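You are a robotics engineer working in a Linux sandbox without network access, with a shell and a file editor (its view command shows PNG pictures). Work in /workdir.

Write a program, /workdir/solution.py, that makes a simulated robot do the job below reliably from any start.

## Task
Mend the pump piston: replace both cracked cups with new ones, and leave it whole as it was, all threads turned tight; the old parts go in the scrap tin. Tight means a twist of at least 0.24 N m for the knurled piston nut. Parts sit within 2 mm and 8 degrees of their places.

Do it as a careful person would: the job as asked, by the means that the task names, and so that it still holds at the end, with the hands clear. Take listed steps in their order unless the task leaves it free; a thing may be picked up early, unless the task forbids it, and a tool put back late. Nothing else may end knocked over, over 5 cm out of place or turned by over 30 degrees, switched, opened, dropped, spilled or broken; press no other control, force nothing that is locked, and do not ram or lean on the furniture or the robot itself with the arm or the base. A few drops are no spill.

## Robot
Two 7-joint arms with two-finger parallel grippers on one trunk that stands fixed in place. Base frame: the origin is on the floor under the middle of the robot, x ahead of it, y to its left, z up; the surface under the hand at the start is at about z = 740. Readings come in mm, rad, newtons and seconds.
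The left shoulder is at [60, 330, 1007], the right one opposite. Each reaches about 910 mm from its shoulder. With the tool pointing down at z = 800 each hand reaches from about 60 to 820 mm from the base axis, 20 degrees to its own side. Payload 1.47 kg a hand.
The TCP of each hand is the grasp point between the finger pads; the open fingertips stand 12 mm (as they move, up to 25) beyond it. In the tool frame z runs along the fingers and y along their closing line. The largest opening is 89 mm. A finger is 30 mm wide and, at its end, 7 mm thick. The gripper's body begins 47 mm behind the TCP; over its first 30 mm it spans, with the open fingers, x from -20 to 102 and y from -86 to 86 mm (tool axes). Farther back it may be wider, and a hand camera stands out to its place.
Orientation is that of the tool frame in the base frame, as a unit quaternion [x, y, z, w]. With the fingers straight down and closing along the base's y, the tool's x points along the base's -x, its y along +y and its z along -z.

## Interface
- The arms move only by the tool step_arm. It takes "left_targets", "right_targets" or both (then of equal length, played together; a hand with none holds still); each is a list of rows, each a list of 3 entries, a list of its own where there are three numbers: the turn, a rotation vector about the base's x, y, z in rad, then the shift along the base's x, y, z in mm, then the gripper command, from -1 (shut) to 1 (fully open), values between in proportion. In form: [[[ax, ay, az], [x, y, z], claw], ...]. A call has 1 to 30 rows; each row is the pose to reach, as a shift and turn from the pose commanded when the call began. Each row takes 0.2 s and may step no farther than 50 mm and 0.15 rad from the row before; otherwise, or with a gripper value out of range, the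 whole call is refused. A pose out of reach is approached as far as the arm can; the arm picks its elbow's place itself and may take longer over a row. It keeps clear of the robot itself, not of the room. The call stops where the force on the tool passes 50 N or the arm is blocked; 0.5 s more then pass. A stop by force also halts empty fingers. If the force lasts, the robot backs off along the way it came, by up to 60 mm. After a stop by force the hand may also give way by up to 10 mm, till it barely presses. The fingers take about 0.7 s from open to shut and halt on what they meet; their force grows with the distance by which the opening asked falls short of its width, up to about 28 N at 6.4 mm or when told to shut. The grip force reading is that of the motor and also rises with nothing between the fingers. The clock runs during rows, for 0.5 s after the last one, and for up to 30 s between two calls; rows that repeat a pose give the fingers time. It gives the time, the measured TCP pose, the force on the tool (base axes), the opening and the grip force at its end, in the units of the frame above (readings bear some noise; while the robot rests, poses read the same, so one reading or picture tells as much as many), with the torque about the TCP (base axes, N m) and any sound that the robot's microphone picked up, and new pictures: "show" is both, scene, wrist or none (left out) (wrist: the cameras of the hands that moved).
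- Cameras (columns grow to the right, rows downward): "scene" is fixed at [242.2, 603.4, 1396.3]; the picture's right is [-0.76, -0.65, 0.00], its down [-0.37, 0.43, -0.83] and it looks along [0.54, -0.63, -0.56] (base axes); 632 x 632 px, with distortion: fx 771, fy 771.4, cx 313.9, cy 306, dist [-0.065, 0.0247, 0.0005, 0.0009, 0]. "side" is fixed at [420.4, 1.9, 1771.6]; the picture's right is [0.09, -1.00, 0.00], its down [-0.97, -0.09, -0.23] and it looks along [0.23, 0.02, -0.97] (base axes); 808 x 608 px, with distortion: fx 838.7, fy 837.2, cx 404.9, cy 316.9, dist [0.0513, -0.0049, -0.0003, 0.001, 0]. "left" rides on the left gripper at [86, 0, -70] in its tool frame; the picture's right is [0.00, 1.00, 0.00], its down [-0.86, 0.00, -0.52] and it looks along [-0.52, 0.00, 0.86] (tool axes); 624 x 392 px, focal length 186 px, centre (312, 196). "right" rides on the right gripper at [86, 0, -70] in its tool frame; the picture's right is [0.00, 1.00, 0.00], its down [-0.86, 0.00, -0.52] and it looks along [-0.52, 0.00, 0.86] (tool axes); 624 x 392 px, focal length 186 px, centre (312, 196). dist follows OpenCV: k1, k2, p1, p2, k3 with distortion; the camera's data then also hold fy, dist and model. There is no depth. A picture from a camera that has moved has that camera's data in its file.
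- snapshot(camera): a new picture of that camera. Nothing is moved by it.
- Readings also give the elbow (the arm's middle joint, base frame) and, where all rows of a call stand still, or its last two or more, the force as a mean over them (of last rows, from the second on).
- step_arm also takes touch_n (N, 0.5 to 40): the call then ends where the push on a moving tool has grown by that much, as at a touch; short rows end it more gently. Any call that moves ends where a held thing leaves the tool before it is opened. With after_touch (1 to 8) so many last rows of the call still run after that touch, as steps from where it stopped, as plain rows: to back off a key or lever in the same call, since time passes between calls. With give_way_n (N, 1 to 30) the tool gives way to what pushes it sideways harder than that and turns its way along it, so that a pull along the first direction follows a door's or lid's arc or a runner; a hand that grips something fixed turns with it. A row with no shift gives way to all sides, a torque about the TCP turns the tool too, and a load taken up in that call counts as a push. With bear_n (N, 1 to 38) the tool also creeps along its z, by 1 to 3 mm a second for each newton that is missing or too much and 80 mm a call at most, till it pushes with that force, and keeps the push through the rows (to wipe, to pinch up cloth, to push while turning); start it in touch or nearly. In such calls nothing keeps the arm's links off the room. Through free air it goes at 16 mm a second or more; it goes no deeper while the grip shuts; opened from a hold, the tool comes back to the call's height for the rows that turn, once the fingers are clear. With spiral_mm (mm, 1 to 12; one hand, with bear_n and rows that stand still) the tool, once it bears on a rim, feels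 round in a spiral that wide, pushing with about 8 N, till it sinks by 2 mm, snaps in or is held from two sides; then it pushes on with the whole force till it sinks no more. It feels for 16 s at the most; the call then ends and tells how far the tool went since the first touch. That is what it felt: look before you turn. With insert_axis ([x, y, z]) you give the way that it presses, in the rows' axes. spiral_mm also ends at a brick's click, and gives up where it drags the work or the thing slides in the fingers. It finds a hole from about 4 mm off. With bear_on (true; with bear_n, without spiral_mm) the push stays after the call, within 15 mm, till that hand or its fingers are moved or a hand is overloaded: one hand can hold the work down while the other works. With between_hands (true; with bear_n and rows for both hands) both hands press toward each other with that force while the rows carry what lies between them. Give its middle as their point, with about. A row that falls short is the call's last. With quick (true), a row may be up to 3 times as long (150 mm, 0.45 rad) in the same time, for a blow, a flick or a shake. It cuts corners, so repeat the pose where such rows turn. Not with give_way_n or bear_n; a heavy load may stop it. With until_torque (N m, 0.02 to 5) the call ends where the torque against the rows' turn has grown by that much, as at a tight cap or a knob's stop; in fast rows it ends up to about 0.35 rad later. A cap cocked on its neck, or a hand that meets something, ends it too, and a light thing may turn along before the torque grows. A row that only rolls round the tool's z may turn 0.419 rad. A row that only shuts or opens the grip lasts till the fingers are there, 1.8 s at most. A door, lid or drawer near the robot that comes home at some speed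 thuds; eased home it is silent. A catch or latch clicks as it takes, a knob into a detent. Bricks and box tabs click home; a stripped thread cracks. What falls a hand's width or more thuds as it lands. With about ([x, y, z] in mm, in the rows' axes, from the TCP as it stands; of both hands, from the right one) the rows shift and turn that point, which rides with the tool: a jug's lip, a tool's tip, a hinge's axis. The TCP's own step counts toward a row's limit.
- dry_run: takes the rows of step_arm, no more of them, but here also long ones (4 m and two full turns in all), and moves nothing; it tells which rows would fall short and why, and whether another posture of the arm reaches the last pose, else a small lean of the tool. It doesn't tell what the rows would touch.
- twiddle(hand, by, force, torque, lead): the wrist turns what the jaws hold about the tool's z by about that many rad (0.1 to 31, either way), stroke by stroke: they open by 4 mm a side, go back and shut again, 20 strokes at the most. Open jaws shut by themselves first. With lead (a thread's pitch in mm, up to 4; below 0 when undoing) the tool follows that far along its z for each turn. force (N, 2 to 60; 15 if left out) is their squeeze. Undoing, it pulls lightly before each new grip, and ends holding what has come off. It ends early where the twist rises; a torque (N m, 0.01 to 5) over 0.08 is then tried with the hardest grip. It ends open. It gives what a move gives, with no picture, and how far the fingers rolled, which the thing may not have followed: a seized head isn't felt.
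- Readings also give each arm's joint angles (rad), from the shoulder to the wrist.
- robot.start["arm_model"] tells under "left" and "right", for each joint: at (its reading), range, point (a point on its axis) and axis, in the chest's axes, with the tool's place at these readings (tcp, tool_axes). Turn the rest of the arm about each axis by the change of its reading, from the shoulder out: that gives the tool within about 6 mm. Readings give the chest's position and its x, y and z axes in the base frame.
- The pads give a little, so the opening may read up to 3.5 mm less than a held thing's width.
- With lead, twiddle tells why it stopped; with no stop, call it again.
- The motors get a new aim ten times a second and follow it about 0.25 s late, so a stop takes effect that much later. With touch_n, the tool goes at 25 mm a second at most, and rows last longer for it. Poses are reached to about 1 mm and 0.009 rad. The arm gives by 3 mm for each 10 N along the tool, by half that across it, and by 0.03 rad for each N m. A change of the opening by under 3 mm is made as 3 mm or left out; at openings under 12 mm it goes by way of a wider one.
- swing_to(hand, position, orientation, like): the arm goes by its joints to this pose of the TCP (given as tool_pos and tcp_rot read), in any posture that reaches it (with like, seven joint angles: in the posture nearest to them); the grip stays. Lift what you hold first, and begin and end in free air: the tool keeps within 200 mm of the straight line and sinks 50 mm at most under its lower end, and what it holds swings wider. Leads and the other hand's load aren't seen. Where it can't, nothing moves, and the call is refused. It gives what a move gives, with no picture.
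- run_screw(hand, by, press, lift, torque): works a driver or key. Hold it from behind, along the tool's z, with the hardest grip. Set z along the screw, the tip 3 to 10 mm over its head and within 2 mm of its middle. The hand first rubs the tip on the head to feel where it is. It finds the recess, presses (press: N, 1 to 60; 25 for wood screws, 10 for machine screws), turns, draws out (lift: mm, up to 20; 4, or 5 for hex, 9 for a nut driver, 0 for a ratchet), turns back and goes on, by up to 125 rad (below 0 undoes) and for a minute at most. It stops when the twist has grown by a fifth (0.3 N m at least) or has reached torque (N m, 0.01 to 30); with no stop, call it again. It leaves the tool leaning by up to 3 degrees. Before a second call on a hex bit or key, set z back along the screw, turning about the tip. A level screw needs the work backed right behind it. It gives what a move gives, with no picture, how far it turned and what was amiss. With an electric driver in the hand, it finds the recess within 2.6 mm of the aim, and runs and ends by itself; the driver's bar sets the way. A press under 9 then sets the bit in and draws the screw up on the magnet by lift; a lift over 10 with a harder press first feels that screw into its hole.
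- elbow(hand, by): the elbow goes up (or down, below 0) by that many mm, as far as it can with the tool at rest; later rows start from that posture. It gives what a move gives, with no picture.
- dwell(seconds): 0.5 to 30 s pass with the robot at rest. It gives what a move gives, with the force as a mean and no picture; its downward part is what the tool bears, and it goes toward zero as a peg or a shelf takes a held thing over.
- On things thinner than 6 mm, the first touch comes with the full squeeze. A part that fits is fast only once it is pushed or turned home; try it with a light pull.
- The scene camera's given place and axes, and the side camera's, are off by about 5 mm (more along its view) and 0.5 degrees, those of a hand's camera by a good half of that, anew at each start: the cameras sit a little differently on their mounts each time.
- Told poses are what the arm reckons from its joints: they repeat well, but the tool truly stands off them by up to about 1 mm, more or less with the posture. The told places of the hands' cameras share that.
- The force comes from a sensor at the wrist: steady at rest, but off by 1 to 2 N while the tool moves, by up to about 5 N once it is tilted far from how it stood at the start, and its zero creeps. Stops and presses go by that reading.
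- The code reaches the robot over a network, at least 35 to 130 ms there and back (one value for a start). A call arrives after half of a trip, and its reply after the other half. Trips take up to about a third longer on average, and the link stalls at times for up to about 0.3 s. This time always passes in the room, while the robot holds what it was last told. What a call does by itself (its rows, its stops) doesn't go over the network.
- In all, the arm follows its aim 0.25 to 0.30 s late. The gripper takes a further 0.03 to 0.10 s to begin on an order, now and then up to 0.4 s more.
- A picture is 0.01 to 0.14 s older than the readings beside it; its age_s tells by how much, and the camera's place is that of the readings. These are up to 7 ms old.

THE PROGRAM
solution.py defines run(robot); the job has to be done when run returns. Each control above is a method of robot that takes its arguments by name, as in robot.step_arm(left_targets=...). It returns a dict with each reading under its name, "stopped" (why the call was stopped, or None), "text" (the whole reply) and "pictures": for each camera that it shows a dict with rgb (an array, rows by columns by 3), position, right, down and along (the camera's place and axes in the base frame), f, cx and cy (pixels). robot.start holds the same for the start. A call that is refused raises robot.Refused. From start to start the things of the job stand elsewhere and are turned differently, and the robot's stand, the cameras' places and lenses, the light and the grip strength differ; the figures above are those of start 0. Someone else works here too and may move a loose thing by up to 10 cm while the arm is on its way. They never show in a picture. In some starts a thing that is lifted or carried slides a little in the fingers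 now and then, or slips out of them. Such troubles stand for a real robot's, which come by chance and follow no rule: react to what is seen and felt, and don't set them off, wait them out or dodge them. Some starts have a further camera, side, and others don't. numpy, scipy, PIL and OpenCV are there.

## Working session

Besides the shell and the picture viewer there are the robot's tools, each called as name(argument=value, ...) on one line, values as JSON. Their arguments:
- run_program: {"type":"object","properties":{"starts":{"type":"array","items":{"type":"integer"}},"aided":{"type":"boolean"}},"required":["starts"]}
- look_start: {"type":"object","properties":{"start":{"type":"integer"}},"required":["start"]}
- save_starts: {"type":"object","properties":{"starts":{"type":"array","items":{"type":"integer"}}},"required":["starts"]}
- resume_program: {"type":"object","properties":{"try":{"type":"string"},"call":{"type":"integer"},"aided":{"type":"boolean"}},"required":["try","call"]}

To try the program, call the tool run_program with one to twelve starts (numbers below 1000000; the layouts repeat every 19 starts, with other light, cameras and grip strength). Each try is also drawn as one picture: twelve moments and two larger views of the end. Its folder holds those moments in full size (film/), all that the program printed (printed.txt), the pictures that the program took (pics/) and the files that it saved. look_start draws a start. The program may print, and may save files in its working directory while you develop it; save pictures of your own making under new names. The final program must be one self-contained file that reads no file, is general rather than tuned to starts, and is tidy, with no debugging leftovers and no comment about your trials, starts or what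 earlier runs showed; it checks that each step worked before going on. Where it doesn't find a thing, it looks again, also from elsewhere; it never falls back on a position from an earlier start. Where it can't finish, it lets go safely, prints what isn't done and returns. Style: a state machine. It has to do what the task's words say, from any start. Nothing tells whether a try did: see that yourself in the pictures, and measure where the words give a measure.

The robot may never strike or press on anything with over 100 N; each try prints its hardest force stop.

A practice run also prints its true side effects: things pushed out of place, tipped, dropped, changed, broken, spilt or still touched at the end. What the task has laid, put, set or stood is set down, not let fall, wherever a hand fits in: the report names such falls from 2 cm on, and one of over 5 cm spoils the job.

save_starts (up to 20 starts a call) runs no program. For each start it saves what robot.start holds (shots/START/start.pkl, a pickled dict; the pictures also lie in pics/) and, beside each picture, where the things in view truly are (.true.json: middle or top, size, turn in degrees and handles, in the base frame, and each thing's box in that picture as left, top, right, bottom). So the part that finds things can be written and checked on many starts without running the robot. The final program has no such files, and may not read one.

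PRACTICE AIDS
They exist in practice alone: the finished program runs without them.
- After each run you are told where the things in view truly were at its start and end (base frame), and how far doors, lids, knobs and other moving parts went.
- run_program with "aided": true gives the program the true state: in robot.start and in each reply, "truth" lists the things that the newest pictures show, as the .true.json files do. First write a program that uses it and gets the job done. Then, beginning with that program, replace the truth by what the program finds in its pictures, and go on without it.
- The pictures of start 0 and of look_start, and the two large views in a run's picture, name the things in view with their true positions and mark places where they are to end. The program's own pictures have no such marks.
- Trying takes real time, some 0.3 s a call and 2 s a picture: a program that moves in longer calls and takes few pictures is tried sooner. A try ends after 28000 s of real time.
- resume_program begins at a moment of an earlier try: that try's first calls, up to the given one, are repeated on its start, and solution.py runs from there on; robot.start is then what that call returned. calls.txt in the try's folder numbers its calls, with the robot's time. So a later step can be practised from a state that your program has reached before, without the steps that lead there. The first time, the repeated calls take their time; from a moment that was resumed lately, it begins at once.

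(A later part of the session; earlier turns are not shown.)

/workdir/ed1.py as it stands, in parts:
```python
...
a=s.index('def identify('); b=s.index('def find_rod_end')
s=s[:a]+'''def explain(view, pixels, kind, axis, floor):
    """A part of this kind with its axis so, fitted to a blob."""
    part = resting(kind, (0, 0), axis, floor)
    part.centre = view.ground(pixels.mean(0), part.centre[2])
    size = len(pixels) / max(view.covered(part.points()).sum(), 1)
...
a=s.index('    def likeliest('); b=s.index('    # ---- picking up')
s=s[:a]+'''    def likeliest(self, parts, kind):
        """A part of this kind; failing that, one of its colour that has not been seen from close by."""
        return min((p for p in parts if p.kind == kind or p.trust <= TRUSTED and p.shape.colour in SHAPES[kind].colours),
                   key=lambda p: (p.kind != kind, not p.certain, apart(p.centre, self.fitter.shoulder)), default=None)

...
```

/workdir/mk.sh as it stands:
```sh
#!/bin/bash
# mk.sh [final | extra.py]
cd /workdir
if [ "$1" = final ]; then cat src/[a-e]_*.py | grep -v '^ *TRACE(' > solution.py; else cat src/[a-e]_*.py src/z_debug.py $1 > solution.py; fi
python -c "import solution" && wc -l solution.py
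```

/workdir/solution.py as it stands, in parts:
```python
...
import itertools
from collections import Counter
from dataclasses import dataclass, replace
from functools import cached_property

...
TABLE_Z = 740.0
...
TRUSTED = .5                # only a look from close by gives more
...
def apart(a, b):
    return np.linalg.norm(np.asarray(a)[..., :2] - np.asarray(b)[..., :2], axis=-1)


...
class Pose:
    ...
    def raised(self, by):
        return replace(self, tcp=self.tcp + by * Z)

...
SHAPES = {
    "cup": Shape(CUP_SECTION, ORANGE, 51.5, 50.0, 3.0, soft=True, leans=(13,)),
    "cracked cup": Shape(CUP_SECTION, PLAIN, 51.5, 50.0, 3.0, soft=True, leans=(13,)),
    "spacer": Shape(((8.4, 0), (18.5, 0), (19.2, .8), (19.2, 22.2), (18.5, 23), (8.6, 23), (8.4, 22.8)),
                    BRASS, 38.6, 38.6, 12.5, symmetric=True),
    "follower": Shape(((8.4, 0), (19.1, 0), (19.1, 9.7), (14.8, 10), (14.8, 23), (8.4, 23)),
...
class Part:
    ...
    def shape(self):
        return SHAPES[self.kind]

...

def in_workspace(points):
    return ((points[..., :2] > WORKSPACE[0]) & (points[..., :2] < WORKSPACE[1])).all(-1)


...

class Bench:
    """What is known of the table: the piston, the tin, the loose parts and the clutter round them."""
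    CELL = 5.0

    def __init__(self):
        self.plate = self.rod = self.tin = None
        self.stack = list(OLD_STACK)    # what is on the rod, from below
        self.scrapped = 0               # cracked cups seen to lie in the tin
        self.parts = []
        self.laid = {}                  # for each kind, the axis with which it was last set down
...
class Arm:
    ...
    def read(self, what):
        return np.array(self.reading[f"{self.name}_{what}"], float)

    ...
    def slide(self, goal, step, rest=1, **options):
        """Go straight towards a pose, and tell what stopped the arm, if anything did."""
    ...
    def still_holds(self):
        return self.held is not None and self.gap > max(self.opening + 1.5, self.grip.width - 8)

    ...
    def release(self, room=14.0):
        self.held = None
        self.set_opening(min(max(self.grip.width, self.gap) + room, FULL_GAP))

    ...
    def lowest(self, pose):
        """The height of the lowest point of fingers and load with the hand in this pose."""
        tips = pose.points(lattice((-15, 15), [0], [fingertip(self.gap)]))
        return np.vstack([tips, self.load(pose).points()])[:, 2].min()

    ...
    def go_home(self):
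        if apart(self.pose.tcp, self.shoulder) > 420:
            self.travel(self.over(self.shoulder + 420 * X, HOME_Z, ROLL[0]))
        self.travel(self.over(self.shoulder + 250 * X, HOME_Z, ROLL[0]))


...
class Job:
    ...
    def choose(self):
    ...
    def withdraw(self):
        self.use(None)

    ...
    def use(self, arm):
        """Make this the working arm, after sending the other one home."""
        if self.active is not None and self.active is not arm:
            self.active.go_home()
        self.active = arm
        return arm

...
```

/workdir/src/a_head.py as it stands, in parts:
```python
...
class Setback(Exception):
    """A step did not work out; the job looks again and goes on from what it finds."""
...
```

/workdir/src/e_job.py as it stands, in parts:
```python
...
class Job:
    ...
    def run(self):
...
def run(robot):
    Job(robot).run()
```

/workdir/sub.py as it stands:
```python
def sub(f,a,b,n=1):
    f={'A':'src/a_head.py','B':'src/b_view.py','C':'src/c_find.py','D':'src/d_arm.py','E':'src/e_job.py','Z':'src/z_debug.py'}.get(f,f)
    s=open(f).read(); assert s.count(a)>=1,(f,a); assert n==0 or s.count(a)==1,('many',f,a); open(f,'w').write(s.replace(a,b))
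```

```bash
cd /workdir && sed -n 1,300p src/e_job.py
```

```text
# ---------------------------------------------------------------- the job

class Job:
    """The state machine. Each state is a method that returns the next state, or None at the end."""
    STEPS, SETBACKS = 260, 30

    def __init__(self, robot):
        self.robot = robot
        self.arms = [Arm(robot, "left"), Arm(robot, "right")]
        self.fitter = self.arms[0]      # the arm that works at the piston
        self.active = None              # the one arm that is away from its home pose
        self.bench = Bench()
        self.stack = self.bench.stack
        self.in_doubt = None            # a part that may or may not be on the rod
        self.steps = self.setbacks = 0
        self.cup_lost = False           # a cracked cup was not found; the search goes on at the end
        self.rod_known = self.tight = self.done = False

    def run(self):
        state = self.choose
        while state is not None and self.steps < self.STEPS + 10 and self.setbacks < self.SETBACKS + 4:
            self.steps += 1
            try:
                state = state()
            except (Setback, self.robot.Refused) as trouble:
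                print(f"Setback in {state.__name__}: {trouble}")
                self.setbacks += 1
                state = self.recover
        print("The piston is mended." if self.done else f"Not done: {self.what_is_left()}.")

    def what_is_left(self):
        left = [f"the rod carries {', '.join(self.stack) or 'nothing'}"] * (self.stack != NEW_STACK)
        left += ["the nut is not tightened"] * (not self.tight)
        left += [f"{self.bench.owed} cracked cup(s) off the rod but not in the tin"] * (self.bench.owed > 0)
        return "; ".join(left) or "the last check was not passed"

    # ---- states

    def choose(self):
        if self.done or self.steps > self.STEPS or self.setbacks > self.SETBACKS:
            return self.withdraw
        if not self.rod_known:
            return self.survey
        if self.bench.owed and (self.tight or not self.cup_lost):
            return self.scrap
        if "cracked cup" in self.stack:
            return self.unscrew if self.stack[-1] == "nut" else self.strip
        if self.stack != NEW_STACK:
            return self.fetch
        return self.inspect if self.tight else self.screw_on

    def survey(self):
        """Calibrate both hand cameras, and map the table."""
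        bench, views = self.bench, []
        for arm in self.arms:
            arm.set_opening(FULL_GAP)
            arm.go_home()
        for arm in self.arms:
            for pose in self.lookouts(arm)[:2]:
                self.use(arm).travel(pose, rest=1)
                if not arm.correction.any():
                    correction, contrast = camera_correction(arm.look())
                    if contrast < 10:
                        raise Setback(f"the {arm.name} camera does not show its fingers")
                    arm.correction = correction
                views.append(arm.look())
        plate = find_box(views, BLUE, PLATE_HALF, PLATE_HEIGHT)
        for arm, pose in itertools.takewhile(lambda _: plate is None, self.tour(skip=2)):
            self.use(arm).travel(pose, rest=1)
            views.append(arm.look())
            plate = find_box(views, BLUE, PLATE_HALF, PLATE_HEIGHT)
        if plate is None:
            raise Setback("the piston is not to be seen")
        bench.plate, bench.rod = plate, at(plate.centre, 0)
        for view in views:
            bench.update(view, within=500)
        bench.tin = find_box(views, RED, TIN_HALF, TIN_HEIGHT) or bench.tin
        bench.map_clutter(views)
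        self.fitter = self.nearest_arm(plate.centre)
        return self.find_rod

    def find_rod(self):
        """Look at the rod's end from four sides: the mean is its axis, the spread the camera's error."""
        arm, bench = self.use(self.fitter), self.bench
        arm.travel(self.at_rod(SAFE_Z), rest=1)
        overview = arm.look()
        guess, places, views = bench.rod, [], []
        for roll in ROLL[0] + 10 * (self.setbacks % 4) + 90 * np.arange(4):
            arm.move(arm.over(guess, TABLE_Z + ROD_TOP + 22, roll), rest=2)
            views.append(arm.look())
            place, contrast = find_rod_end(views[-1], guess, 5 if places else 10)
            if contrast < .1:
                raise Setback("the rod's end is not to be seen")
            places.append(place)
            guess = places[0]
        bench.rod = np.mean(places, 0)
        errors = np.array([(place - bench.rod) @ view.tool_axes for place, view in zip(places, views)])
        if np.abs(errors - errors.mean(0)).max() > 1.2:
            raise Setback("the views of the rod disagree")
        arm.correction = arm.correction - errors.mean(0)
        bench.plate = replace(bench.plate, centre=bench.rod[:2])
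        for view in [overview] + views:
            bench.update(view)
        bench.map_clutter([overview] + views)
        self.rod_known = True
        return self.choose

    def unscrew(self):
        """Undo the nut stroke by stroke until a light pull lifts it."""
        arm, stroke = self.use(self.fitter), ROLL[1] - ROLL[0]
        height = self.nut_height()
        self.tight = False
        for _ in range(14):
            self.take_nut(height, self.stroke_start(undo=True))
            if arm.roll(stroke, PITCH * stroke / 360):
                raise Setback("the nut does not turn")
            height = min(height + PITCH * stroke / 360, THREAD_START)
            pose, before = arm.pose, arm.read("tool_pos")[2]
            arm.slide(pose.raised(3), step=1.5, rest=2)
            if arm.read("tool_pos")[2] > before + 1.2:
                return self.lift_off
            arm.slide(pose, step=3, rest=0)
            self.leave_on_rod()
        raise Setback("the nut does not come off")

    def strip(self):
        """Grip the rod's topmost part."""
        arm, kind = self.use(self.fitter), self.stack[-1]
        part = self.on_rod(kind, self.look_at_rod() or SEATS[len(self.stack) - 1])
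        grip = level_grip(part)
        arm.set_opening(grip.width + 16)
        pose = self.at_rod(0).bringing(grip.local, part.centre)
        arm.move(pose.raised(12))
        if arm.slide(pose, step=4, touch_n=8):
            raise Setback(f"the fingers met something beside the {kind}")
        self.in_doubt = self.stack.pop()
        arm.shut_on(part, grip)
        return self.lift_off

    def lift_off(self):
        """Draw the held part off the rod."""
        arm, start = self.fitter, self.fitter.pose
        rise = TABLE_Z + ROD_TOP + 6 - arm.lowest(start)
        if rise > 0 and arm.slide(start.raised(rise), step=5, rest=0, touch_n=14):
            self.leave_on_rod()
            raise Setback(f"the {self.stack[-1]} sticks on the rod")
        arm.move(arm.pose.level(SAFE_Z), rest=1)
        self.observe(arm)
        return self.put_in_tin if arm.held.kind == "cracked cup" else self.park

    def park(self):
        """Set the held part down on a free spot that the arm which needs it next can reach."""
        arm, taker = self.active, self.fitter
        if arm.held.kind == "cracked cup" and self.bench.tin is not None:
            taker = self.nearest_arm(self.bench.tin.centre)
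        for _ in range(4):
            pose = self.plan_parking(arm, taker)
            arm.travel(pose.level(SAFE_Z), rest=1)
            self.observe(arm)
            hand = pose.points(hand_points(arm.grip.width + 14))
            if self.bench.clearance(np.vstack([hand, arm.load(pose).points()])) > 4:
                self.set_down(arm, pose, room=14)
                return self.choose
        raise Setback("there is no free spot on the table")

    def scrap(self):
        """Pick a cracked cup off the table, if possible with a grip that also serves at the tin."""
        def stray_or_uncounted():
            inside, outside = self.cracked_cups()
            return inside[0] if len(inside) > self.bench.scrapped else self.likeliest(outside, "cracked cup")

        self.cup_lost = True
        self.find_tin()
        part = self.look_round(stray_or_uncounted, "cracked cup")
        self.cup_lost = False
        if self.bench.in_tin(part.centre):
            self.bench.scrapped += 1
            return self.choose
        if part.kind != "cracked cup" or not part.certain:
            self.look_closely(part, "cracked cup")
            return self.choose
        if self.bench.tin is not None and not part.on_its_side:
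            for grip, arm in itertools.product(carrying_grips(part), self.arms):
                plan = self.plan_pick(part, [grip], [arm])
                if plan and self.plan_tin(arm, grip):
                    return self.put_in_tin if self.pick(part, *plan) else self.choose
        return self.park if self.pick_anyhow(part) else self.choose

    def put_in_tin(self):
        """Set the held cracked cup down in the tin, or on the table if this grip does not reach it."""
        arm, bench = self.active, self.bench
        for attempt in range(4):
            tin = self.find_tin(arm)
            pose = self.plan_tin(arm, arm.grip)
            if pose is None:
                break
            arm.travel(pose.level(SAFE_Z), rest=1)
            self.observe(arm)
            if bench.tin is not None and (attempt or bench.tin is not tin) and apart(tin.centre, bench.tin.centre) < 12:
                closer = self.plan_tin(arm, arm.grip, near=pose)
                if closer is not None:
                    arm.travel(closer.level(SAFE_Z))
                    if bench.in_tin(self.set_down(arm, closer, room=8)):
                        bench.scrapped += 1
                    return self.choose
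        return self.park

    def fetch(self):
        """Get the next part into the fitter's upright hand; if far off or fallen, by way of the table."""
        kind = NEW_STACK[len(self.stack)]
        part = self.look_round(lambda: self.likeliest(self.bench.parts, kind), kind)
        if part.kind != kind or not part.certain:
            self.look_closely(part, kind)
            return self.choose
        plan = part.upright and self.plan_pick(part, [level_grip(part)], [self.fitter])
        if plan:
            return self.fit if self.pick(part, *plan) else self.choose
        return self.park if self.pick_anyhow(part) else self.choose

    def fit(self):
        """Lower the held part over the rod, down to its seat; the nut, down to the start of its thread."""
        arm, kind = self.fitter, self.fitter.held.kind
        seat = SEATS[len(self.stack)]
        goal = THREAD_START if kind == "nut" else seat

        def with_underside_at(height):
            return self.at_rod(0).bringing(arm.held.centre, self.on_rod(kind, height).centre)

        def above_goal():
            return arm.lowest(arm.pose) - TABLE_Z - goal

        self.in_doubt = kind
        arm.travel(self.at_rod(SAFE_Z))
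        arm.move(with_underside_at(ROD_TOP + SLIDE + 2), rest=1)
        for force in (4, 7, 10):
            arm.slide(with_underside_at(seat - 6), step=1.5 if kind == "nut" else 3, rest=0, touch_n=force)
            if above_goal() < 2.5:
                break
            if above_goal() > SLIDE or force == 4 and kind == "nut":
                arm.play([(0 * Z, 0 * Z)] * 3, arm.pose, bear_n=force + 2, spiral_mm=3)
        if above_goal() > SLIDE:
            raise Setback(f"the {kind} does not go down on the rod")
        if kind == "nut" and above_goal() < -5.5:
            arm.held.axis = -arm.held.axis
            raise Setback("the nut passes over the thread, so it is upside down")
        self.leave_on_rod()
        if kind != "nut" and self.look_at_rod() != seat:
            self.in_doubt = self.stack.pop()
            raise Setback(f"the {kind} is not on its seat")
        return self.choose

    def screw_on(self):
        """Run the nut down its thread stroke by stroke, to just short of its seat."""
        arm = self.use(self.fitter)
        height = min(self.nut_height(), THREAD_START)
        while height > NUT_SEAT + 1.25:
            stroke = min(ROLL[1] - ROLL[0], (height - NUT_SEAT - 1) / PITCH * 360)
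            self.take_nut(height, self.stroke_start(undo=False))
            stopped = arm.roll(-stroke, -PITCH * stroke / 360, until_torque=.25)
            self.leave_on_rod()
            if stopped:
                break
            height -= PITCH * stroke / 360
        return self.tighten

    def tighten(self):
        """Turn the nut home, measure the twist that it bears, and see that it is on its seat."""
        arm, nut = self.fitter, self.on_rod("nut", NUT_SEAT)
        for _ in range(3):
            arm.move(self.at_rod(0, 180).bringing(level_grip(nut).local, nut.centre), rest=1)
            arm.reading = self.robot.twiddle(hand=arm.name, by=3 * np.pi, force=14, torque=FIRM, lead=PITCH)
            arm.adopt_measured()
            arm.opening = arm.gap
            twist = self.measure_twist()
            if twist >= TIGHT:
                print(f"The nut bears a twist of {twist:.2f} N m.")
                self.tight = self.nut_height() == NUT_SEAT
                break
        if not self.tight:
            print("The nut has not come tight on its seat; it is taken off and started anew.")
            self.setbacks += 1
        return self.choose if self.tight or self.setbacks > self.SETBACKS else self.unscrew

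    def inspect(self):
        """Take a last look into the tin and round it."""
        tin = self.find_tin()
        arm = self.use(self.nearest_arm(tin.centre))
        reach = min(apart(tin.centre, arm.shoulder) + 30, 660)
        arm.travel(arm.over(arm.shoulder + reach * heading(arm.bearing(tin.centre)), SAFE_Z, ROLL[0]), rest=1)
        self.observe(arm)
        inside, outside = self.cracked_cups()
        if len(inside) < self.bench.scrapped and any(p.kind == "cracked cup" and p.score > SURE for p in outside):
            self.bench.scrapped -= 1
        self.done = not self.bench.owed
        return self.choose

    def recover(self):
        """Put away what is still held; else back off, and find out whether a lost part is on the rod."""
```

```bash
cd /workdir && sed -n 300,600p src/e_job.py; cat src/z_debug.py; cat x_flip.py; python -m pyflakes --version
```

```text
        """Put away what is still held; else back off, and find out whether a lost part is on the rod."""
        arm = self.active
        if arm is not None:
            arm.adopt_measured()
            if arm.still_holds():
                at_rod = self.in_doubt and apart(arm.pose.tcp, self.bench.rod) < 15
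                return self.lift_off if at_rod else self.park
            if arm.grip is not None and arm.opening < arm.grip.width:
                arm.release()
            arm.move(arm.pose.level(max(SAFE_Z, arm.pose.tcp[2])), step=20, rest=1)
            if self.rod_known:
                self.observe(arm)
        if self.in_doubt:
            self.stack.append(self.in_doubt)
            self.in_doubt = None
            height = self.look_at_rod()
            if height is None:
                self.stack.pop()
            elif height != SEATS[len(self.stack) - 1] and self.stack[-1] != "nut" and self.setbacks <= self.SETBACKS:
                return self.strip
        return self.choose

    def withdraw(self):
        self.use(None)

    # ---- at the piston

    def at_rod(self, z, roll=ROLL[0] + 10):
        return self.fitter.over(self.bench.rod, z, roll)

    def on_rod(self, kind, height):
        return Part(kind, at(self.bench.rod, TABLE_Z + height + SHAPES[kind].height / 2), Z)

    def look_at_rod(self):
        """The height of the part that should be topmost on the rod: its seat, higher up, or None."""
        arm, seat = self.use(self.fitter), SEATS[len(self.stack) - 1]
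        for roll in ROLL[0] + np.array([10, 100, 190]):
            pose = self.at_rod(TABLE_Z + ROD_TOP + 36, roll)
            if apart(arm.pose.tcp, pose.tcp) < 10:
                if arm.pose.tcp[2] < pose.tcp[2] - 5:
                    arm.move(arm.pose.level(pose.tcp[2]))
                arm.move(pose, rest=1)
            else:
                arm.travel(pose, rest=1)
            if arm.gap < 60:
                arm.set_opening(66)
            height, merit = height_on_rod(self.observe(arm), self.bench.rod, self.stack[-1], seat)
            if merit > .55:
                return seat if height < seat + 3.5 else height
        return None

    def nut_height(self):
        height = self.look_at_rod()
        if height is None:
            self.in_doubt = self.stack.pop()
            raise Setback("the nut is not to be seen on the rod")
        return height

    def measure_twist(self):
        """Turn the nut on in small steps, over one knurl at most; the greatest twist that lasted for two steps."""
        arm = self.fitter
        self.take_nut(NUT_SEAT, 180)
        twists, borne = [0.0], 0.0
        while borne < FIRM and len(twists) < 14:
            arm.roll(-2.5)
            twists.append(arm.read("ft_torque")[2])
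            borne = max(borne, min(twists[-2:]))
        self.leave_on_rod()
        return borne

    def stroke_start(self, undo):
        return ROLL[0] if undo == (self.fitter.side > 0) else ROLL[1]

    def take_nut(self, height, roll):
        """Wind the open hand to this roll, and grip the nut."""
        arm, nut = self.fitter, self.on_rod("nut", height)
        grip = level_grip(nut)
        pose = self.at_rod(0, roll).bringing(grip.local, nut.centre)
        if abs(pose.yaw - arm.pose.yaw) > 20:
            arm.roll(pose.yaw - arm.pose.yaw)
        arm.move(pose, step=15, rest=1)
        self.in_doubt = self.stack.pop()
        arm.shut_on(nut, grip)

    def leave_on_rod(self):
        self.fitter.release()
        self.stack.append(self.in_doubt)
        self.in_doubt = None

    # ---- looking round

    def use(self, arm):
        """Make this the working arm, after sending the other one home."""
        if self.active is not None and self.active is not arm:
            self.active.go_home()
        self.active = arm
        return arm

    def nearest_arm(self, place):
        return min(self.arms, key=lambda arm: apart(arm.shoulder, place))

    def observe(self, arm, within=300.0):
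        """Take a picture and note what it shows; the picture is returned with the piston unmasked."""
        view = arm.look()
        labels = view.labels.copy()
        if arm.held is not None:
            view.hide(view.from_tool(arm.held.points()))
        self.bench.update(view, within)
        view.labels = labels
        return view

    def examine(self, arm, place):
        """What a look from close by shows at this place; what was noted there before no longer counts."""
        noted = self.bench.part_at(place)
        if noted is not None:
            noted.trust = 0.0
        self.observe(arm)
        self.bench.forget(noted)
        seen = self.bench.part_at(place)
        if seen is not None:
            seen.trust = 1.0
        return seen

    @staticmethod
    def lookouts(arm):
        """Poses that show this arm's side of the table: near, far, and from further viewpoints."""
        spots = [(330, 200, 190, 30, 0), (540, 150, 280, 30, 25), (560, 330, 240, 30, 10), (640, 170, 220, 180, 0),
                 (480, -40, 240, 30, 10), (420, 330, 240, 110, 0), (420, 100, 240, 180, 0), (600, 60, 220, 100, 0)]
        return [arm.over((x, arm.side * y), TABLE_Z + z, roll, tilt) for x, y, z, roll, tilt in spots]

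    def tour(self, skip=0, only=None):
        arms = [only] if only else sorted(self.arms, key=lambda arm: arm is not self.active)
        return [(arm, pose) for arm in arms for pose in self.lookouts(arm)[skip:]]

    def look_round(self, wanted, what, only=None):
        """Go from lookout to lookout until wanted() gives something."""
        for arm, pose in self.tour(only=only):
            if wanted() is not None:
                break
            self.use(arm).travel(pose, rest=1)
            self.observe(arm, within=450)
        if wanted() is None:
            self.bench.doubt_all()
            self.setbacks += 2
            raise Setback(f"the {what} is not to be seen")
        return wanted()

    def find_tin(self, only=None):
        return self.look_round(lambda: self.bench.tin, "scrap tin", only)

    def cracked_cups(self):
        """The cracked cups that are seen in the tin, and all parts outside it."""
        inside = [p for p in self.bench.parts if self.bench.in_tin(p.centre)]
        return ([p for p in inside if p.kind == "cracked cup" and p.score > SURE],
                [p for p in self.bench.parts if p not in inside])

    def likeliest(self, parts, kind):
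        """A part of this kind; failing that, one of its colour that has not been seen from close by."""
        return min((p for p in parts if p.kind == kind or p.trust <= TRUSTED and p.shape.colour in SHAPES[kind].colours),
                   key=lambda p: (p.kind != kind, not p.certain, apart(p.centre, self.fitter.shoulder)), default=None)

    def look_closely(self, part, kind):
        """Settle from just above it whether a doubtful thing is a part of this kind."""
        above = replace(part, centre=part.centre + 45 * Z)
        plan, seen = self.plan_pick(above, [level_grip(part, tilt) for tilt in TILTS], self.arms), None
        if plan is not None:
            arm, grip, pose = plan
            self.use(arm).travel(pose.level(SAFE_Z))
            arm.set_opening(grip.width + 16)
            arm.move(pose, rest=2)
            seen = self.examine(arm, part.centre)
            if seen is None or seen.kind != kind:
                self.bench.misses.append(pose)
        if seen is None:
            self.bench.dismiss(part)

    # ---- picking up and setting down

    def plan_pick(self, part, grips, arms):
        """The best of these grips and arms for taking a part, as (arm, grip, pose), or None."""
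        options = [(plan_hand(arm, self.bench, part.centre, grip, but=self.bench.part_at(part.centre)), arm, grip)
                   for arm in arms for grip in grips]
        best = min((option for option in options if option[0]), key=lambda option: option[0][0], default=None)
        return best and (best[1], best[2], best[0][1])

    def pick(self, part, arm, grip, pose):
        """Take a part off the table and lift it. False if a closer look calls for another plan."""
        bench = self.bench
        self.use(arm).travel(pose.level(SAFE_Z), rest=1)
        arm.set_opening(grip.width + 16)
        self.observe(arm)
        seen = bench.part_at(part.centre, within=12)
        if seen is None or bench.clearance(pose.points(hand_points(arm.opening)), seen) < 2:
            return False
        arm.move(pose.raised(36), rest=2)
        seen = self.examine(arm, part.centre)
        if seen is None or seen.kind != part.kind or seen.axis @ part.axis < .95:
            return False
        turn = np.degrees(np.arcsin(np.cross(part.axis, seen.axis)[2]))
        pose = replace(pose, yaw=pose.yaw + turn).bringing(grip.local, seen.centre)
        if apart(seen.centre, part.centre) > 6 or bench.clearance(pose.points(hand_points(arm.opening)), seen) < 2:
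            return False
        TRACE("pick", arm, seen)
        bench.misses.append(pose)
        if turn or apart(seen.centre, part.centre) > 2:
            arm.move(pose.raised(30))
        if arm.slide(pose, step=5, touch_n=6):
            raise Setback(f"the fingers met something beside the {part.kind}")
        arm.shut_on(seen, grip)
        bench.misses.pop()
        bench.forget(seen)
        arm.move(pose.raised(30), step=15)
        return True

    def pick_anyhow(self, part):
        """Take a part with whichever arm suits its place best: to stand it up, or else just to move it."""
        plan = self.plan_pick(part, righting_grips(part), self.arms) \
            or self.plan_pick(part, carrying_grips(part), self.arms)
        if plan is None:
            self.bench.dismiss(part)
            raise Setback(f"no hand gets at the {part.kind}")
        return self.pick(part, *plan)

    def plan_parking(self, arm, taker):
        """The best pose for setting the held part down on the table, near the piston and the taker."""
        bench = self.bench
        grip = replace(arm.grip, tilt=arm.grip.tilt + arm.grip.tip, yaws=())
        turned = Pose(0 * Z, 0, grip.tilt).bringing(grip.local, 0 * Z)
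        spots = lattice(np.arange(340, 600, 20), np.arange(-320, 321, 20), [TABLE_Z - arm.lowest(turned)])
        room = [bench.plate.distance(spots) - 10, bench.room_at(spots) - 40, apart(spots, bench.rod) - 70]
        room += [apart(spots, p.centre) - p.shape.radius for p in bench.parts]
        room += [bench.tin.distance(spots)] if bench.tin is not None else []
        crowded = np.maximum((100 if grip.tip else 75) - np.min(room, 0), 0)
        cost = apart(spots, bench.rod) + apart(spots, taker.shoulder) / 4 + 8 * crowded
        for spot in spots[np.argsort(cost)[:60]]:
            part = resting(arm.held.kind, spot, Z, TABLE_Z)
            plan = plan_hand(arm, bench, spot, grip, room=14)
            if plan and plan_hand(taker, bench, part.centre, level_grip(part)):
                return plan[1]
        raise Setback("there is no free spot on the table")

    def plan_tin(self, arm, grip, near=None):
        """The best pose for setting a cracked cup down in the tin: at one end, at worst on the other cup."""
        bench, options = self.bench, []
        for u, v, above in lattice((-40, 40, -30, 30), (0, -12, 12), (0, 20)):
            cup = resting("cracked cup", bench.tin.point(u, v, 0), Z, TABLE_Z + TIN_FLOOR + above)
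            if near is not None and apart(cup.centre, near.points(grip.local)) > 30:
                continue
            if bench.clearance(cup.points()) > 4 and not (above and self.has_room(cup.shape)):
                plan = plan_hand(arm, bench, cup.centre, replace(grip, yaws=()), room=8)
                if plan:
                    options.append((plan[0] - abs(u) / 8, plan[1]))
        return min(options, key=lambda option: option[0], default=(0, None))[1]

    def has_room(self, shape):
        """Whether one end of the tin is still free for a part of this shape."""
        ends = self.bench.tin.point(np.array([-40, 40]), np.zeros(2), 0)
        return any(self.bench.part_at(end, within=shape.radius + 38) is None for end in ends)

    def set_down(self, arm, pose, room):
        """Lower the held part until it touches, let go, and tell where it then lies."""
        arm.move(pose.raised(38))
        for force in (3, 5):
            arm.slide(pose.raised(-6), step=3, rest=0, touch_n=force)
            if arm.pose.tcp[2] < pose.tcp[2] + 3:
                break
        if arm.pose.tcp[2] > pose.tcp[2] + SLIDE + 2:
            arm.move(pose.raised(40))
            self.bench.misses.append(pose)
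            raise Setback(f"something lies under the {arm.held.kind}")
        load = arm.load(arm.pose)
        arm.release(room)
        self.in_doubt = None
        arm.move(arm.pose.raised(40), step=15, rest=1)
        self.bench.laid[load.kind] = load.axis
        return (self.examine(arm, load.centre) or load).centre


def run(robot):
    Job(robot).run()


# ================================================================ development harness
import pickle, time, traceback, io, contextlib
LOG=open('log.txt','w'); VIEWS=[]; STATE={'truth':[],'n':0,'clock':0}
def log(*a): print(*a,file=LOG,flush=True)
def rr(v,n=1): return np.round(np.asarray(v,float),n).tolist()
def true_near(c):
    T=[t for t in STATE['truth'] if 'centre' in t]
    if not T: return ''
    t=min(T,key=lambda t:np.linalg.norm(np.array(t['centre'])-c)); return f"TRUE {t['name']} {t['centre']} tilt {t['tilt']} yaw {t['yaw']} z {t['foot_top_z']}"
def TRACE(what,arm,*a):
    if what=='pick': log(f"  PICK {a[0].kind} {rr(a[0].centre)} {rr(a[0].axis,2)} {a[0].score:.2f}",true_near(a[0].centre))
class Proxy:
    def __init__(s,r): s.r=r; s.start=r.start; s.Refused=r.Refused
    def __getattr__(s,name):
        def f(**k):
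            try: r=getattr(s.r,name)(**k)
            except s.Refused as e: log('REFUSED',name,e); STATE['n']+=1; raise
            STATE['n']+=1
            if r.get('pictures') and 'truth' in r: STATE['truth']=r['truth']
            h='left' if 'left_targets' in k else 'right' if 'right_targets' in k else k.get('hand')
            if h and h+'_tool_pos' in r:
                STATE['clock']=r['clock']; rows=k.get(h+'_targets',[[[0]*3,[0]*3,0]])
                ex=[l for l in r['text'].split('\n') if not l.startswith(('left_','right_','clock','chest','stop')) and 'joints allow' not in l]
                log(f"{STATE['n']:4d} t={r['clock']:.1f} {h[0]} {name[:4]} n{len(rows)} d={rr(rows[-1][1])} w={np.linalg.norm(rows[-1][0]):.2f} p={r[h+'_tool_pos']} F={r[h+'_ft_force']} Tz={r[h+'_ft_torque'][2]} g={r[h+'_finger_gap']}/{r[h+'_grip_force']} J={rr(r[h+'_joint angles'])} el={r[h+'_elbow'][2]:.0f}",{a:b for a,b in k.items() if 'targets' not in a} or '',(r['stopped'] or '')[:150],ex or '')
                if any('heard' in l for l in ex): print('  call',STATE['n'],ex)
            return r
        return f
_look=Arm.look
def look(s):
    v=_look(s); VIEWS.append(dict(n=STATE['n'],hand=s.name,corr=s.correction,gap=s.gap,truth=STATE['truth'],held=None if s.held is None else (s.held.kind,s.held.centre,s.held.axis),state=STATE.get('state'),stack=list(STATE['job'].stack)))
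    log(f"{STATE['n']:4d} look {s.name}",'' if s.held is None else ('held',s.held.kind,rr(s.load(s.pose).centre),true_near(s.load(s.pose).centre))); return v
Arm.look=look
_update=Bench.update
def update(s,view,*a,**k):
    t=time.process_time(); r=_update(s,view,*a,**k)
    log('  BENCH',None if s.tin is None else (rr(s.tin.centre),round(float(s.tin.yaw%180))),[(p.kind,*rr(p.centre[:2]),rr(p.axis[2],0),round(float(p.score),2),round(float(p.trust),2)) for p in s.parts],f'{time.process_time()-t:.1f}s'); return r
Bench.update=update
_hor=height_on_rod
def height_on_rod(view,rod,kind,seat):
    r=_hor(view,rod,kind,seat); log('  ROD',kind,seat,r,true_near(at(rod,TABLE_Z+seat+SHAPES[kind].height/2))); return r
def _wrap(name):
    f=getattr(Job,name)
    def g(s):
        STATE['state']=name; log('==',name,s.stack,'owed',s.bench.owed,'doubt',s.in_doubt)
        try: return f(s)
        except Setback as e: log('!! SETBACK',e); print(f"[call {STATE['n']}]",end=' '); raise
    g.__name__=name; setattr(Job,name,g)
for _n in 'survey find_rod unscrew strip lift_off park scrap put_in_tin fetch fit screw_on tighten inspect recover withdraw'.split():
    if hasattr(Job,_n): _wrap(_n)
Job.SETBACKS=12
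def run(robot):
    job=Job(Proxy(robot))
    STATE['job']=job
    try:
        MAIN(job) if 'MAIN' in globals() else job.run()
    except Exception: log(traceback.format_exc()); print(traceback.format_exc()[-700:])
    print('fitter',job.fitter.name,'rod',None if job.bench.rod is None else rr(job.bench.rod[:2]),'calls',STATE['n'],'looks',len(VIEWS),'steps',job.steps,'clock',STATE['clock'])
    pickle.dump(dict(views=VIEWS,rod=job.bench.rod,room=job.bench.room,fixture=None if job.bench.plate is None else (job.bench.plate.centre,job.bench.plate.yaw)),open('views.pkl','wb'))

def until(job,cond):
    state=job.choose
    while not (state==job.choose and cond()):
        try: state=state()
        except Setback as e:
            print('setback',e); job.setbacks+=1; state=job.recover
            if job.setbacks>10 or state is None: raise
def flip_step(job,kind,place=None):
    for _ in range(4):
        try:
            p=job.look_round(lambda: job.likeliest(job.bench.parts,kind),kind)
            if p.axis[2]<-.6: return
            plan=job.plan_pick(p,righting_grips(replace(p,axis=-p.axis)),job.arms)
            log('== FLIP',kind,rr(p.centre),rr(p.axis,2),plan and (plan[0].name,plan[1].tilt,plan[1].tip,plan[2].yaw))
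            if plan is None: print('no flip plan',kind); return
            if job.pick(p,*plan): job.park(); return
        except Setback as e:
            print('flip setback',kind,e); log('!! SETBACK',e); s=job.recover()
            if s==job.park: s()
def views(job):
    a=job.use(job.fitter)
    for pose in [job.lookouts(a)[k] for k in (1,4,6,7)]+[job.at_rod(SAFE_Z)]: a.travel(pose,rest=1); job.observe(a,450)
def MAIN(job):
    until(job,lambda: not job.stack and not job.bench.owed)
    for step in range(2):
        for kind in ('nut','follower','spacer','cup'): flip_step(job,kind)
        views(job)
        print('after step',step,[(p.kind,rr(p.axis,1)) for p in job.bench.parts if not job.bench.in_tin(p.centre)])
        print('   truth',[(t['name'][-6:],t['tilt']) for t in STATE['truth'] if 'centre' in t and t['centre'][2]<775 and 'tin' not in t['name']])
    job.bench.parts=[p for p in job.bench.parts if job.bench.in_tin(p.centre)]; job.setbacks=0
    job.run()
python3.13: No module named pyflakes
```

```bash
cd /workdir && cp -r src src_run019 && python - <<'EOF'
from sub import sub
sub('E','''                state = self.recover
        print("The piston is mended."''','''                state = self.recover
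        with suppress(Setback, self.robot.Refused):
            self.let_go()
        print("The piston is mended."''')
sub('E','''    def what_is_left(self):''','''    def let_go(self):
        """The last resort for a part that is still held: lower it till it touches, open, and back off."""
        arm = self.active
        if arm is not None and arm.still_holds():
            arm.slide(arm.pose.raised(TABLE_Z - 6 - arm.lowest(arm.pose)), step=5, rest=0, touch_n=4)
            arm.release()
            arm.go_home()

    def what_is_left(self):''')
sub('A','''from collections import Counter
''','''from collections import Counter
from contextlib import suppress
''')
sub('E','''    def withdraw(self):
        self.use(None)''','''    def withdraw(self):
        """Send the working arm home, clear of the table."""
        self.use(None)''')
sub('E','''    def choose(self):
''','''    def choose(self):
        """Pick the next step from what is on the rod and in the tin."""
''')
sub('E','''        return min((p for p in parts if p.kind == kind or p.trust <= TRUSTED and p.shape.colour in SHAPES[kind].colours),
                   key=lambda p: (p.kind != kind, not p.certain, apart(p.centre, self.fitter.shoulder)), default=None)''',
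'''        possible = [p for p in parts if p.kind == kind or p.trust <= TRUSTED and p.shape.colour in SHAPES[kind].colours]
        return min(possible, default=None,
                   key=lambda p: (p.kind != kind, not p.certain, apart(p.centre, self.fitter.shoulder)))''')
sub('C','''class Bench:
''','''# ---------------------------------------------------------------- keeping track of the table

class Bench:
''')
sub('C','''def in_workspace(points):''','''# ---------------------------------------------------------------- finding things

def in_workspace(points):''')
EOF
./mk.sh final && python - <<'EOF'
import ast,re
src=open('/workdir/solution.py').read()
for i,l in enumerate(src.split('\n'),1):
    if len(l)>120: print('LONG',i,len(l))
    if l.rstrip()!=l: print('TRAIL',i)
t=ast.parse(src)
defs=set()
for n in ast.walk(t):
    if isinstance(n,(ast.FunctionDef,ast.ClassDef)): defs.add(n.name)
    if isinstance(n,ast.Name) and isinstance(n.ctx,ast.Store): defs.add(n.id)
    if isinstance(n,ast.Attribute) and isinstance(n.ctx,ast.Store): defs.add(n.attr)
    if isinstance(n,ast.alias): defs.add((n.asname or n.name).split('.')[0])
    if isinstance(n,ast.arg): defs.add(n.arg)
uses=set()
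for n in ast.walk(t):
    if isinstance(n,ast.Name) and isinstance(n.ctx,ast.Load): uses.add(n.id)
    if isinstance(n,ast.Attribute) and isinstance(n.ctx,ast.Load): uses.add(n.attr)
print('unused',sorted(defs-uses))
# unused locals / args
for f in ast.walk(t):
    if isinstance(f,ast.FunctionDef):
        st={n.id for n in ast.walk(f) if isinstance(n,ast.Name) and isinstance(n.ctx,ast.Store)}|{a.arg for a in f.args.args}
        ld={n.id for n in ast.walk(f) if isinstance(n,ast.Name) and isinstance(n.ctx,ast.Load)}
        u=st-ld-{'_','self'}
        if u: print(f.name,u)
# blank lines before top-level defs
L=src.split('\n')
for i,l in enumerate(L):
    if re.match(r'(def |class |@|# ----)',l) and i>2:
        k=0
        while L[i-1-k]=='' : k+=1
        if not (k==2 or (k==1 and L[i-2].startswith('# ----')) or (k==0 and L[i-1].startswith('@'))): print('BLANK',i+1,k,l[:40])
EOF
grep -n -i -E "start [0-9]|trial|debug|truth|open\(|run [0-9]|layout" solution.py
```

```text
1531 solution.py
unused ['_', '__init__']
BLANK 425 1 # --------------------------------------
BLANK 692 1 # --------------------------------------
```

```bash
cd /workdir && sed -i '1i\\' src/c_find.py && sed -i '1i\\' src/d_arm.py && tail -3 src/b_view.py | cat -A | cut -c1-80 && head -4 src/c_find.py src/d_arm.py src/e_job.py | cat -A | cut -c1-80
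cat > x_letgo.py <<'EOF'

def MAIN(job):
    def none(*a,**k): raise Setback("test: no free spot")
    job.plan_parking=none
    job.run()
EOF
./mk.sh x_letgo.py
```

```text
    score = float(np.mean(np.maximum(np.tanh((across - 1.5 * along) / .02), 0) *
    near = np.linalg.norm(part.centre - view.eye) < 200$
    return replace(part, score=score, trust=score * seen.mean() * (1 if near els
==> src/c_find.py <==$
$
$
# ---------------------------------------------------------------- finding thing
$
$
==> src/d_arm.py <==$
$
$
# ---------------------------------------------------------------- moving$
$
$
==> src/e_job.py <==$
$
$
# ---------------------------------------------------------------- the job$
$
1599 solution.py
```

run_program(starts=[4])

```text
start 4: the program ran to its end; ended at 187 s after 126 calls; force stops 0; side effects: none; picture: runs/020_start4/film.png
truly, at the start (base frame, mm): new cup middle [532.0, -3.0, 747.0], turned 63.0 degrees; piston spacer middle [650.0, -10.0, 830.0], turned -90.0 degrees; new cup middle [750.0, 133.0, 747.0], turned 100.0 degrees; piston follower middle [650.0, -10.0, 857.0], turned -90.0 degrees; knurled piston nut middle [650.0, -10.0, 876.0], turned -90.0 degrees; cracked cup middle [650.0, -10.0, 822.0], turned -90.0 degrees; cracked cup middle [650.0, -10.0, 849.0], turned -90.0 degrees; scrap top [730.0, -240.0, 744.0], turned -90.0 degrees
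truly, at the end (base frame, mm): new cup middle [532.0, -3.0, 747.0], turned 63.0 degrees; piston spacer middle [650.0, -10.0, 830.0], turned -90.0 degrees; new cup middle [750.0, 133.0, 747.0], turned 100.0 degrees; piston follower middle [650.0, -10.0, 857.0], turned -90.0 degrees; knurled piston nut middle [650.0, -10.0, 887.0], turned 148.0 degrees; cracked cup middle [650.0, -10.0, 822.0], turned -90.0 degrees; cracked cup middle [650.0, -10.0, 849.0], turned -90.0 degrees; scrap top [730.0, -240.0, 744.0], turned -90.0 degrees
[call 91] Setback in park: test: no free spot
[call 93] Setback in park: test: no free spot
[call 95] Setback in park: test: no free spot
[call 97] Setback in park: test: no free spot
[call 99] Setback in park: test: no free spot
[call 101] Setback in park: test: no free spot
[call 103] Setback in park: test: no free spot
[call 105] Setback in park: test: no free spot
[call 107] Setback in park: test: no free spot
[call 109] Setback in park: test: no free spot
[call 111] Setback in park: test: no free spot
[call 113] Setback in park: test: no free spot
[call 115] Setback in park: test: no free spot
[call 117] Setback in park: test: no free spot
[call 119] Setback in park: test: no free spot
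[call 121] Setback in park: test: no free spot
Not done: the rod carries cracked cup, spacer, cracked cup, follower; the nut is not tightened.
fitter right rod [649.4, -9.8] calls 126 looks 28 steps 52 clock 186.6
```

```bash
cd /workdir && ./mk.sh x_flip.py
```

```text
1626 solution.py
```

run_program(starts=[2,9,14], aided=true)

```text
start 2: the program ran to its end; ended at 811 s after 466 calls; force stops 0; side effects: none; picture: runs/021_start2/film.png
truly, at the start (base frame, mm): new cup middle [477.0, 23.0, 747.0], turned -108.0 degrees; piston spacer middle [600.0, -10.0, 830.0], turned -90.0 degrees; new cup middle [599.0, 219.0, 747.0], turned -17.0 degrees; piston follower middle [600.0, -10.0, 857.0], turned -90.0 degrees; knurled piston nut middle [600.0, -10.0, 876.0], turned -90.0 degrees; cracked cup middle [600.0, -10.0, 822.0], turned -90.0 degrees; cracked cup middle [600.0, -10.0, 849.0], turned -90.0 degrees; scrap top [680.0, -240.0, 744.0], turned -90.0 degrees
truly, at the end (base frame, mm): 
flip setback follower the follower slipped out of the left hand
after step 0 [('nut', [0.0, 1.0, 0.0]), ('follower', [-0.1, 0.9, -0.3]), ('spacer', [-0.2, 1.0, 0.0]), ('cup', [0.0, 0.0, 1.0]), ('cup', [0.0, 0.0, 1.0])]
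   truth [('ew cup', 0), ('spacer', 90), ('ew cup', 0), ('llower', 108), ('on nut', 90), ('ed cup', 0), ('ed cup', 0)]
after step 1 [('cup', [0.0, 0.0, 1.0]), ('nut', [-0.0, -0.0, -1.0]), ('follower', [-0.0, -0.0, -1.0]), ('spacer', [-0.0, -0.0, -1.0]), ('cup', [0.0, 0.0, 1.0])]
   truth []
[call 411] Setback in fetch: the left arm fell short of its goal
[call 418] Setback in fetch: the left arm fell short of its goal
[call 422] Setback in fetch: the left arm fell short of its goal
[call 426] Setback in fetch: the left arm fell short of its goal
[call 430] Setback in fetch: the left arm fell short of its goal
[call 434] Setback in fetch: the left arm fell short of its goal
[call 438] Setback in fetch: the left arm fell short of its goal
[call 442] Setback in fetch: the left arm fell short of its goal
[call 446] Setback in fetch: the left arm fell short of its goal
[call 450] Setback in fetch: the left arm fell short of its goal
[call 454] Setback in fetch: the left arm fell short of its goal
[call 458] Setback in fetch: the left arm fell short of its goal
[call 462] Setback in fetch: the left arm fell short of its goal
Not done: the rod carries cup; the nut is not tightened.
fitter right rod [600.1, -10.1] calls 466 looks 93 steps 44 clock 810.8

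start 9: the program ran to its end; ended at 1251 s after 722 calls; force stops 0; side effects: none; picture: runs/021_start9/film.png
truly, at the start (base frame, mm): new cup middle [525.0, 101.0, 747.0], turned -105.0 degrees; piston spacer middle [600.0, -10.0, 830.0], turned -90.0 degrees; new cup middle [683.0, 229.0, 747.0], turned 160.0 degrees; piston follower middle [600.0, -10.0, 857.0], turned -90.0 degrees; knurled piston nut middle [600.0, -10.0, 876.0], turned -90.0 degrees; cracked cup middle [600.0, -10.0, 822.0], turned -90.0 degrees; cracked cup middle [600.0, -10.0, 849.0], turned -90.0 degrees; scrap top [680.0, -240.0, 744.0], turned -90.0 degrees
truly, at the end (base frame, mm): new cup middle [599.0, -10.0, 822.0], turned 46.0 degrees; piston spacer middle [600.0, -10.0, 830.0], turned -95.0 degrees; new cup middle [600.0, -10.0, 849.0], turned 110.0 degrees; piston follower middle [600.0, -10.0, 857.0], turned -7.0 degrees; knurled piston nut middle [600.0, -10.0, 876.0], turned -172.0 degrees; cracked cup middle [681.0, -279.0, 751.0], turned -166.0 degrees; cracked cup middle [680.0, -201.0, 751.0], turned -168.0 degrees; scrap top [680.0, -240.0, 744.0], turned -90.0 degrees
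flip setback follower the follower is not between the fingers
flip setback follower the follower is not between the fingers
flip setback follower the follower is not between the fingers
flip setback follower the follower is not between the fingers
after step 0 [('nut', [0.0, 1.0, 0.0]), ('follower', [0.0, 0.0, 1.0]), ('spacer', [-0.0, -1.0, -0.0]), ('cup', [0.0, 0.0, 1.0]), ('cup', [0.0, 0.0, 1.0])]
   truth [('ew cup', 0), ('spacer', 90), ('ew cup', 0), ('llower', 0), ('on nut', 90), ('ed cup', 0), ('ed cup', 0)]
after step 1 [('nut', [-0.0, -0.0, -1.0]), ('follower', [0.1, 0.9, -0.3]), ('spacer', [-0.0, -0.0, -1.0]), ('cup', [0.0, 0.0, 1.0]), ('cup', [0.0, 0.0, 1.0])]
   truth []
The nut bears a twist of 0.40 N m.
The piston is mended.
fitter right rod [600.9, -10.3] calls 722 looks 132 steps 47 clock 1251.4

start 14: the program ran to its end; ended at 1199 s after 695 calls; force stops 0; side effects: none; picture: runs/021_start14/film.png
truly, at the start (base frame, mm): new cup middle [692.0, 59.0, 747.0], turned -92.0 degrees; piston spacer middle [600.0, 90.0, 830.0], turned -90.0 degrees; new cup middle [446.0, 231.0, 747.0], turned -40.0 degrees; piston follower middle [600.0, 90.0, 857.0], turned -90.0 degrees; knurled piston nut middle [600.0, 90.0, 876.0], turned -90.0 degrees; cracked cup middle [600.0, 90.0, 822.0], turned -90.0 degrees; cracked cup middle [600.0, 90.0, 849.0], turned -90.0 degrees; scrap top [680.0, -140.0, 744.0], turned -90.0 degrees; scrap tin middle [680.0, -140.0, 755.0], turned -90.0 degrees
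truly, at the end (base frame, mm): new cup middle [599.0, 90.0, 849.0], turned -91.0 degrees; piston spacer middle [600.0, 90.0, 830.0], turned -109.0 degrees; new cup middle [600.0, 90.0, 822.0], turned 91.0 degrees; piston follower middle [600.0, 90.0, 857.0], turned -23.0 degrees; knurled piston nut middle [600.0, 90.0, 876.0], turned 106.0 degrees; cracked cup middle [681.0, -179.0, 751.0], turned 160.0 degrees; cracked cup middle [681.0, -100.0, 751.0], turned 164.0 degrees; scrap top [680.0, -140.0, 744.0], turned -90.0 degrees
flip setback follower the follower slipped out of the left hand
after step 0 [('cup', [-1.0, 0.2, 0.2]), ('cup', [0.0, 0.0, 1.0]), ('nut', [0.1, -1.0, -0.0]), ('follower', [-0.1, 0.9, -0.3]), ('spacer', [-0.7, 0.7, 0.0]), ('cup', [0.0, 0.0, 1.0])]
   truth [('ew cup', 0), ('spacer', 90), ('ew cup', 0), ('llower', 108), ('on nut', 90), ('ed cup', 0), ('ed cup', 0)]
  call 345 ['heard: thud']
[call 345] flip setback nut the nut slipped out of the right hand
no flip plan nut
no flip plan follower
after step 1 [('cup', [-1.0, 0.2, 0.2]), ('cup', [0.0, 0.0, 1.0]), ('follower', [-0.1, 0.9, -0.3]), ('spacer', [-0.0, -0.0, -1.0]), ('cup', [0.0, 0.0, 1.0]), ('nut', [0.0, 0.0, 1.0])]
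   truth [('ew cup', 0), ('spacer', 180), ('ew cup', 0), ('llower', 108), ('on nut', 0), ('ed cup', 0), ('ed cup', 0)]
[call 546] Setback in fit: the follower slipped out of the left hand
The nut bears a twist of 0.37 N m.
The piston is mended.
fitter left rod [599.4, 90.2] calls 695 looks 126 steps 43 clock 1199.2
```

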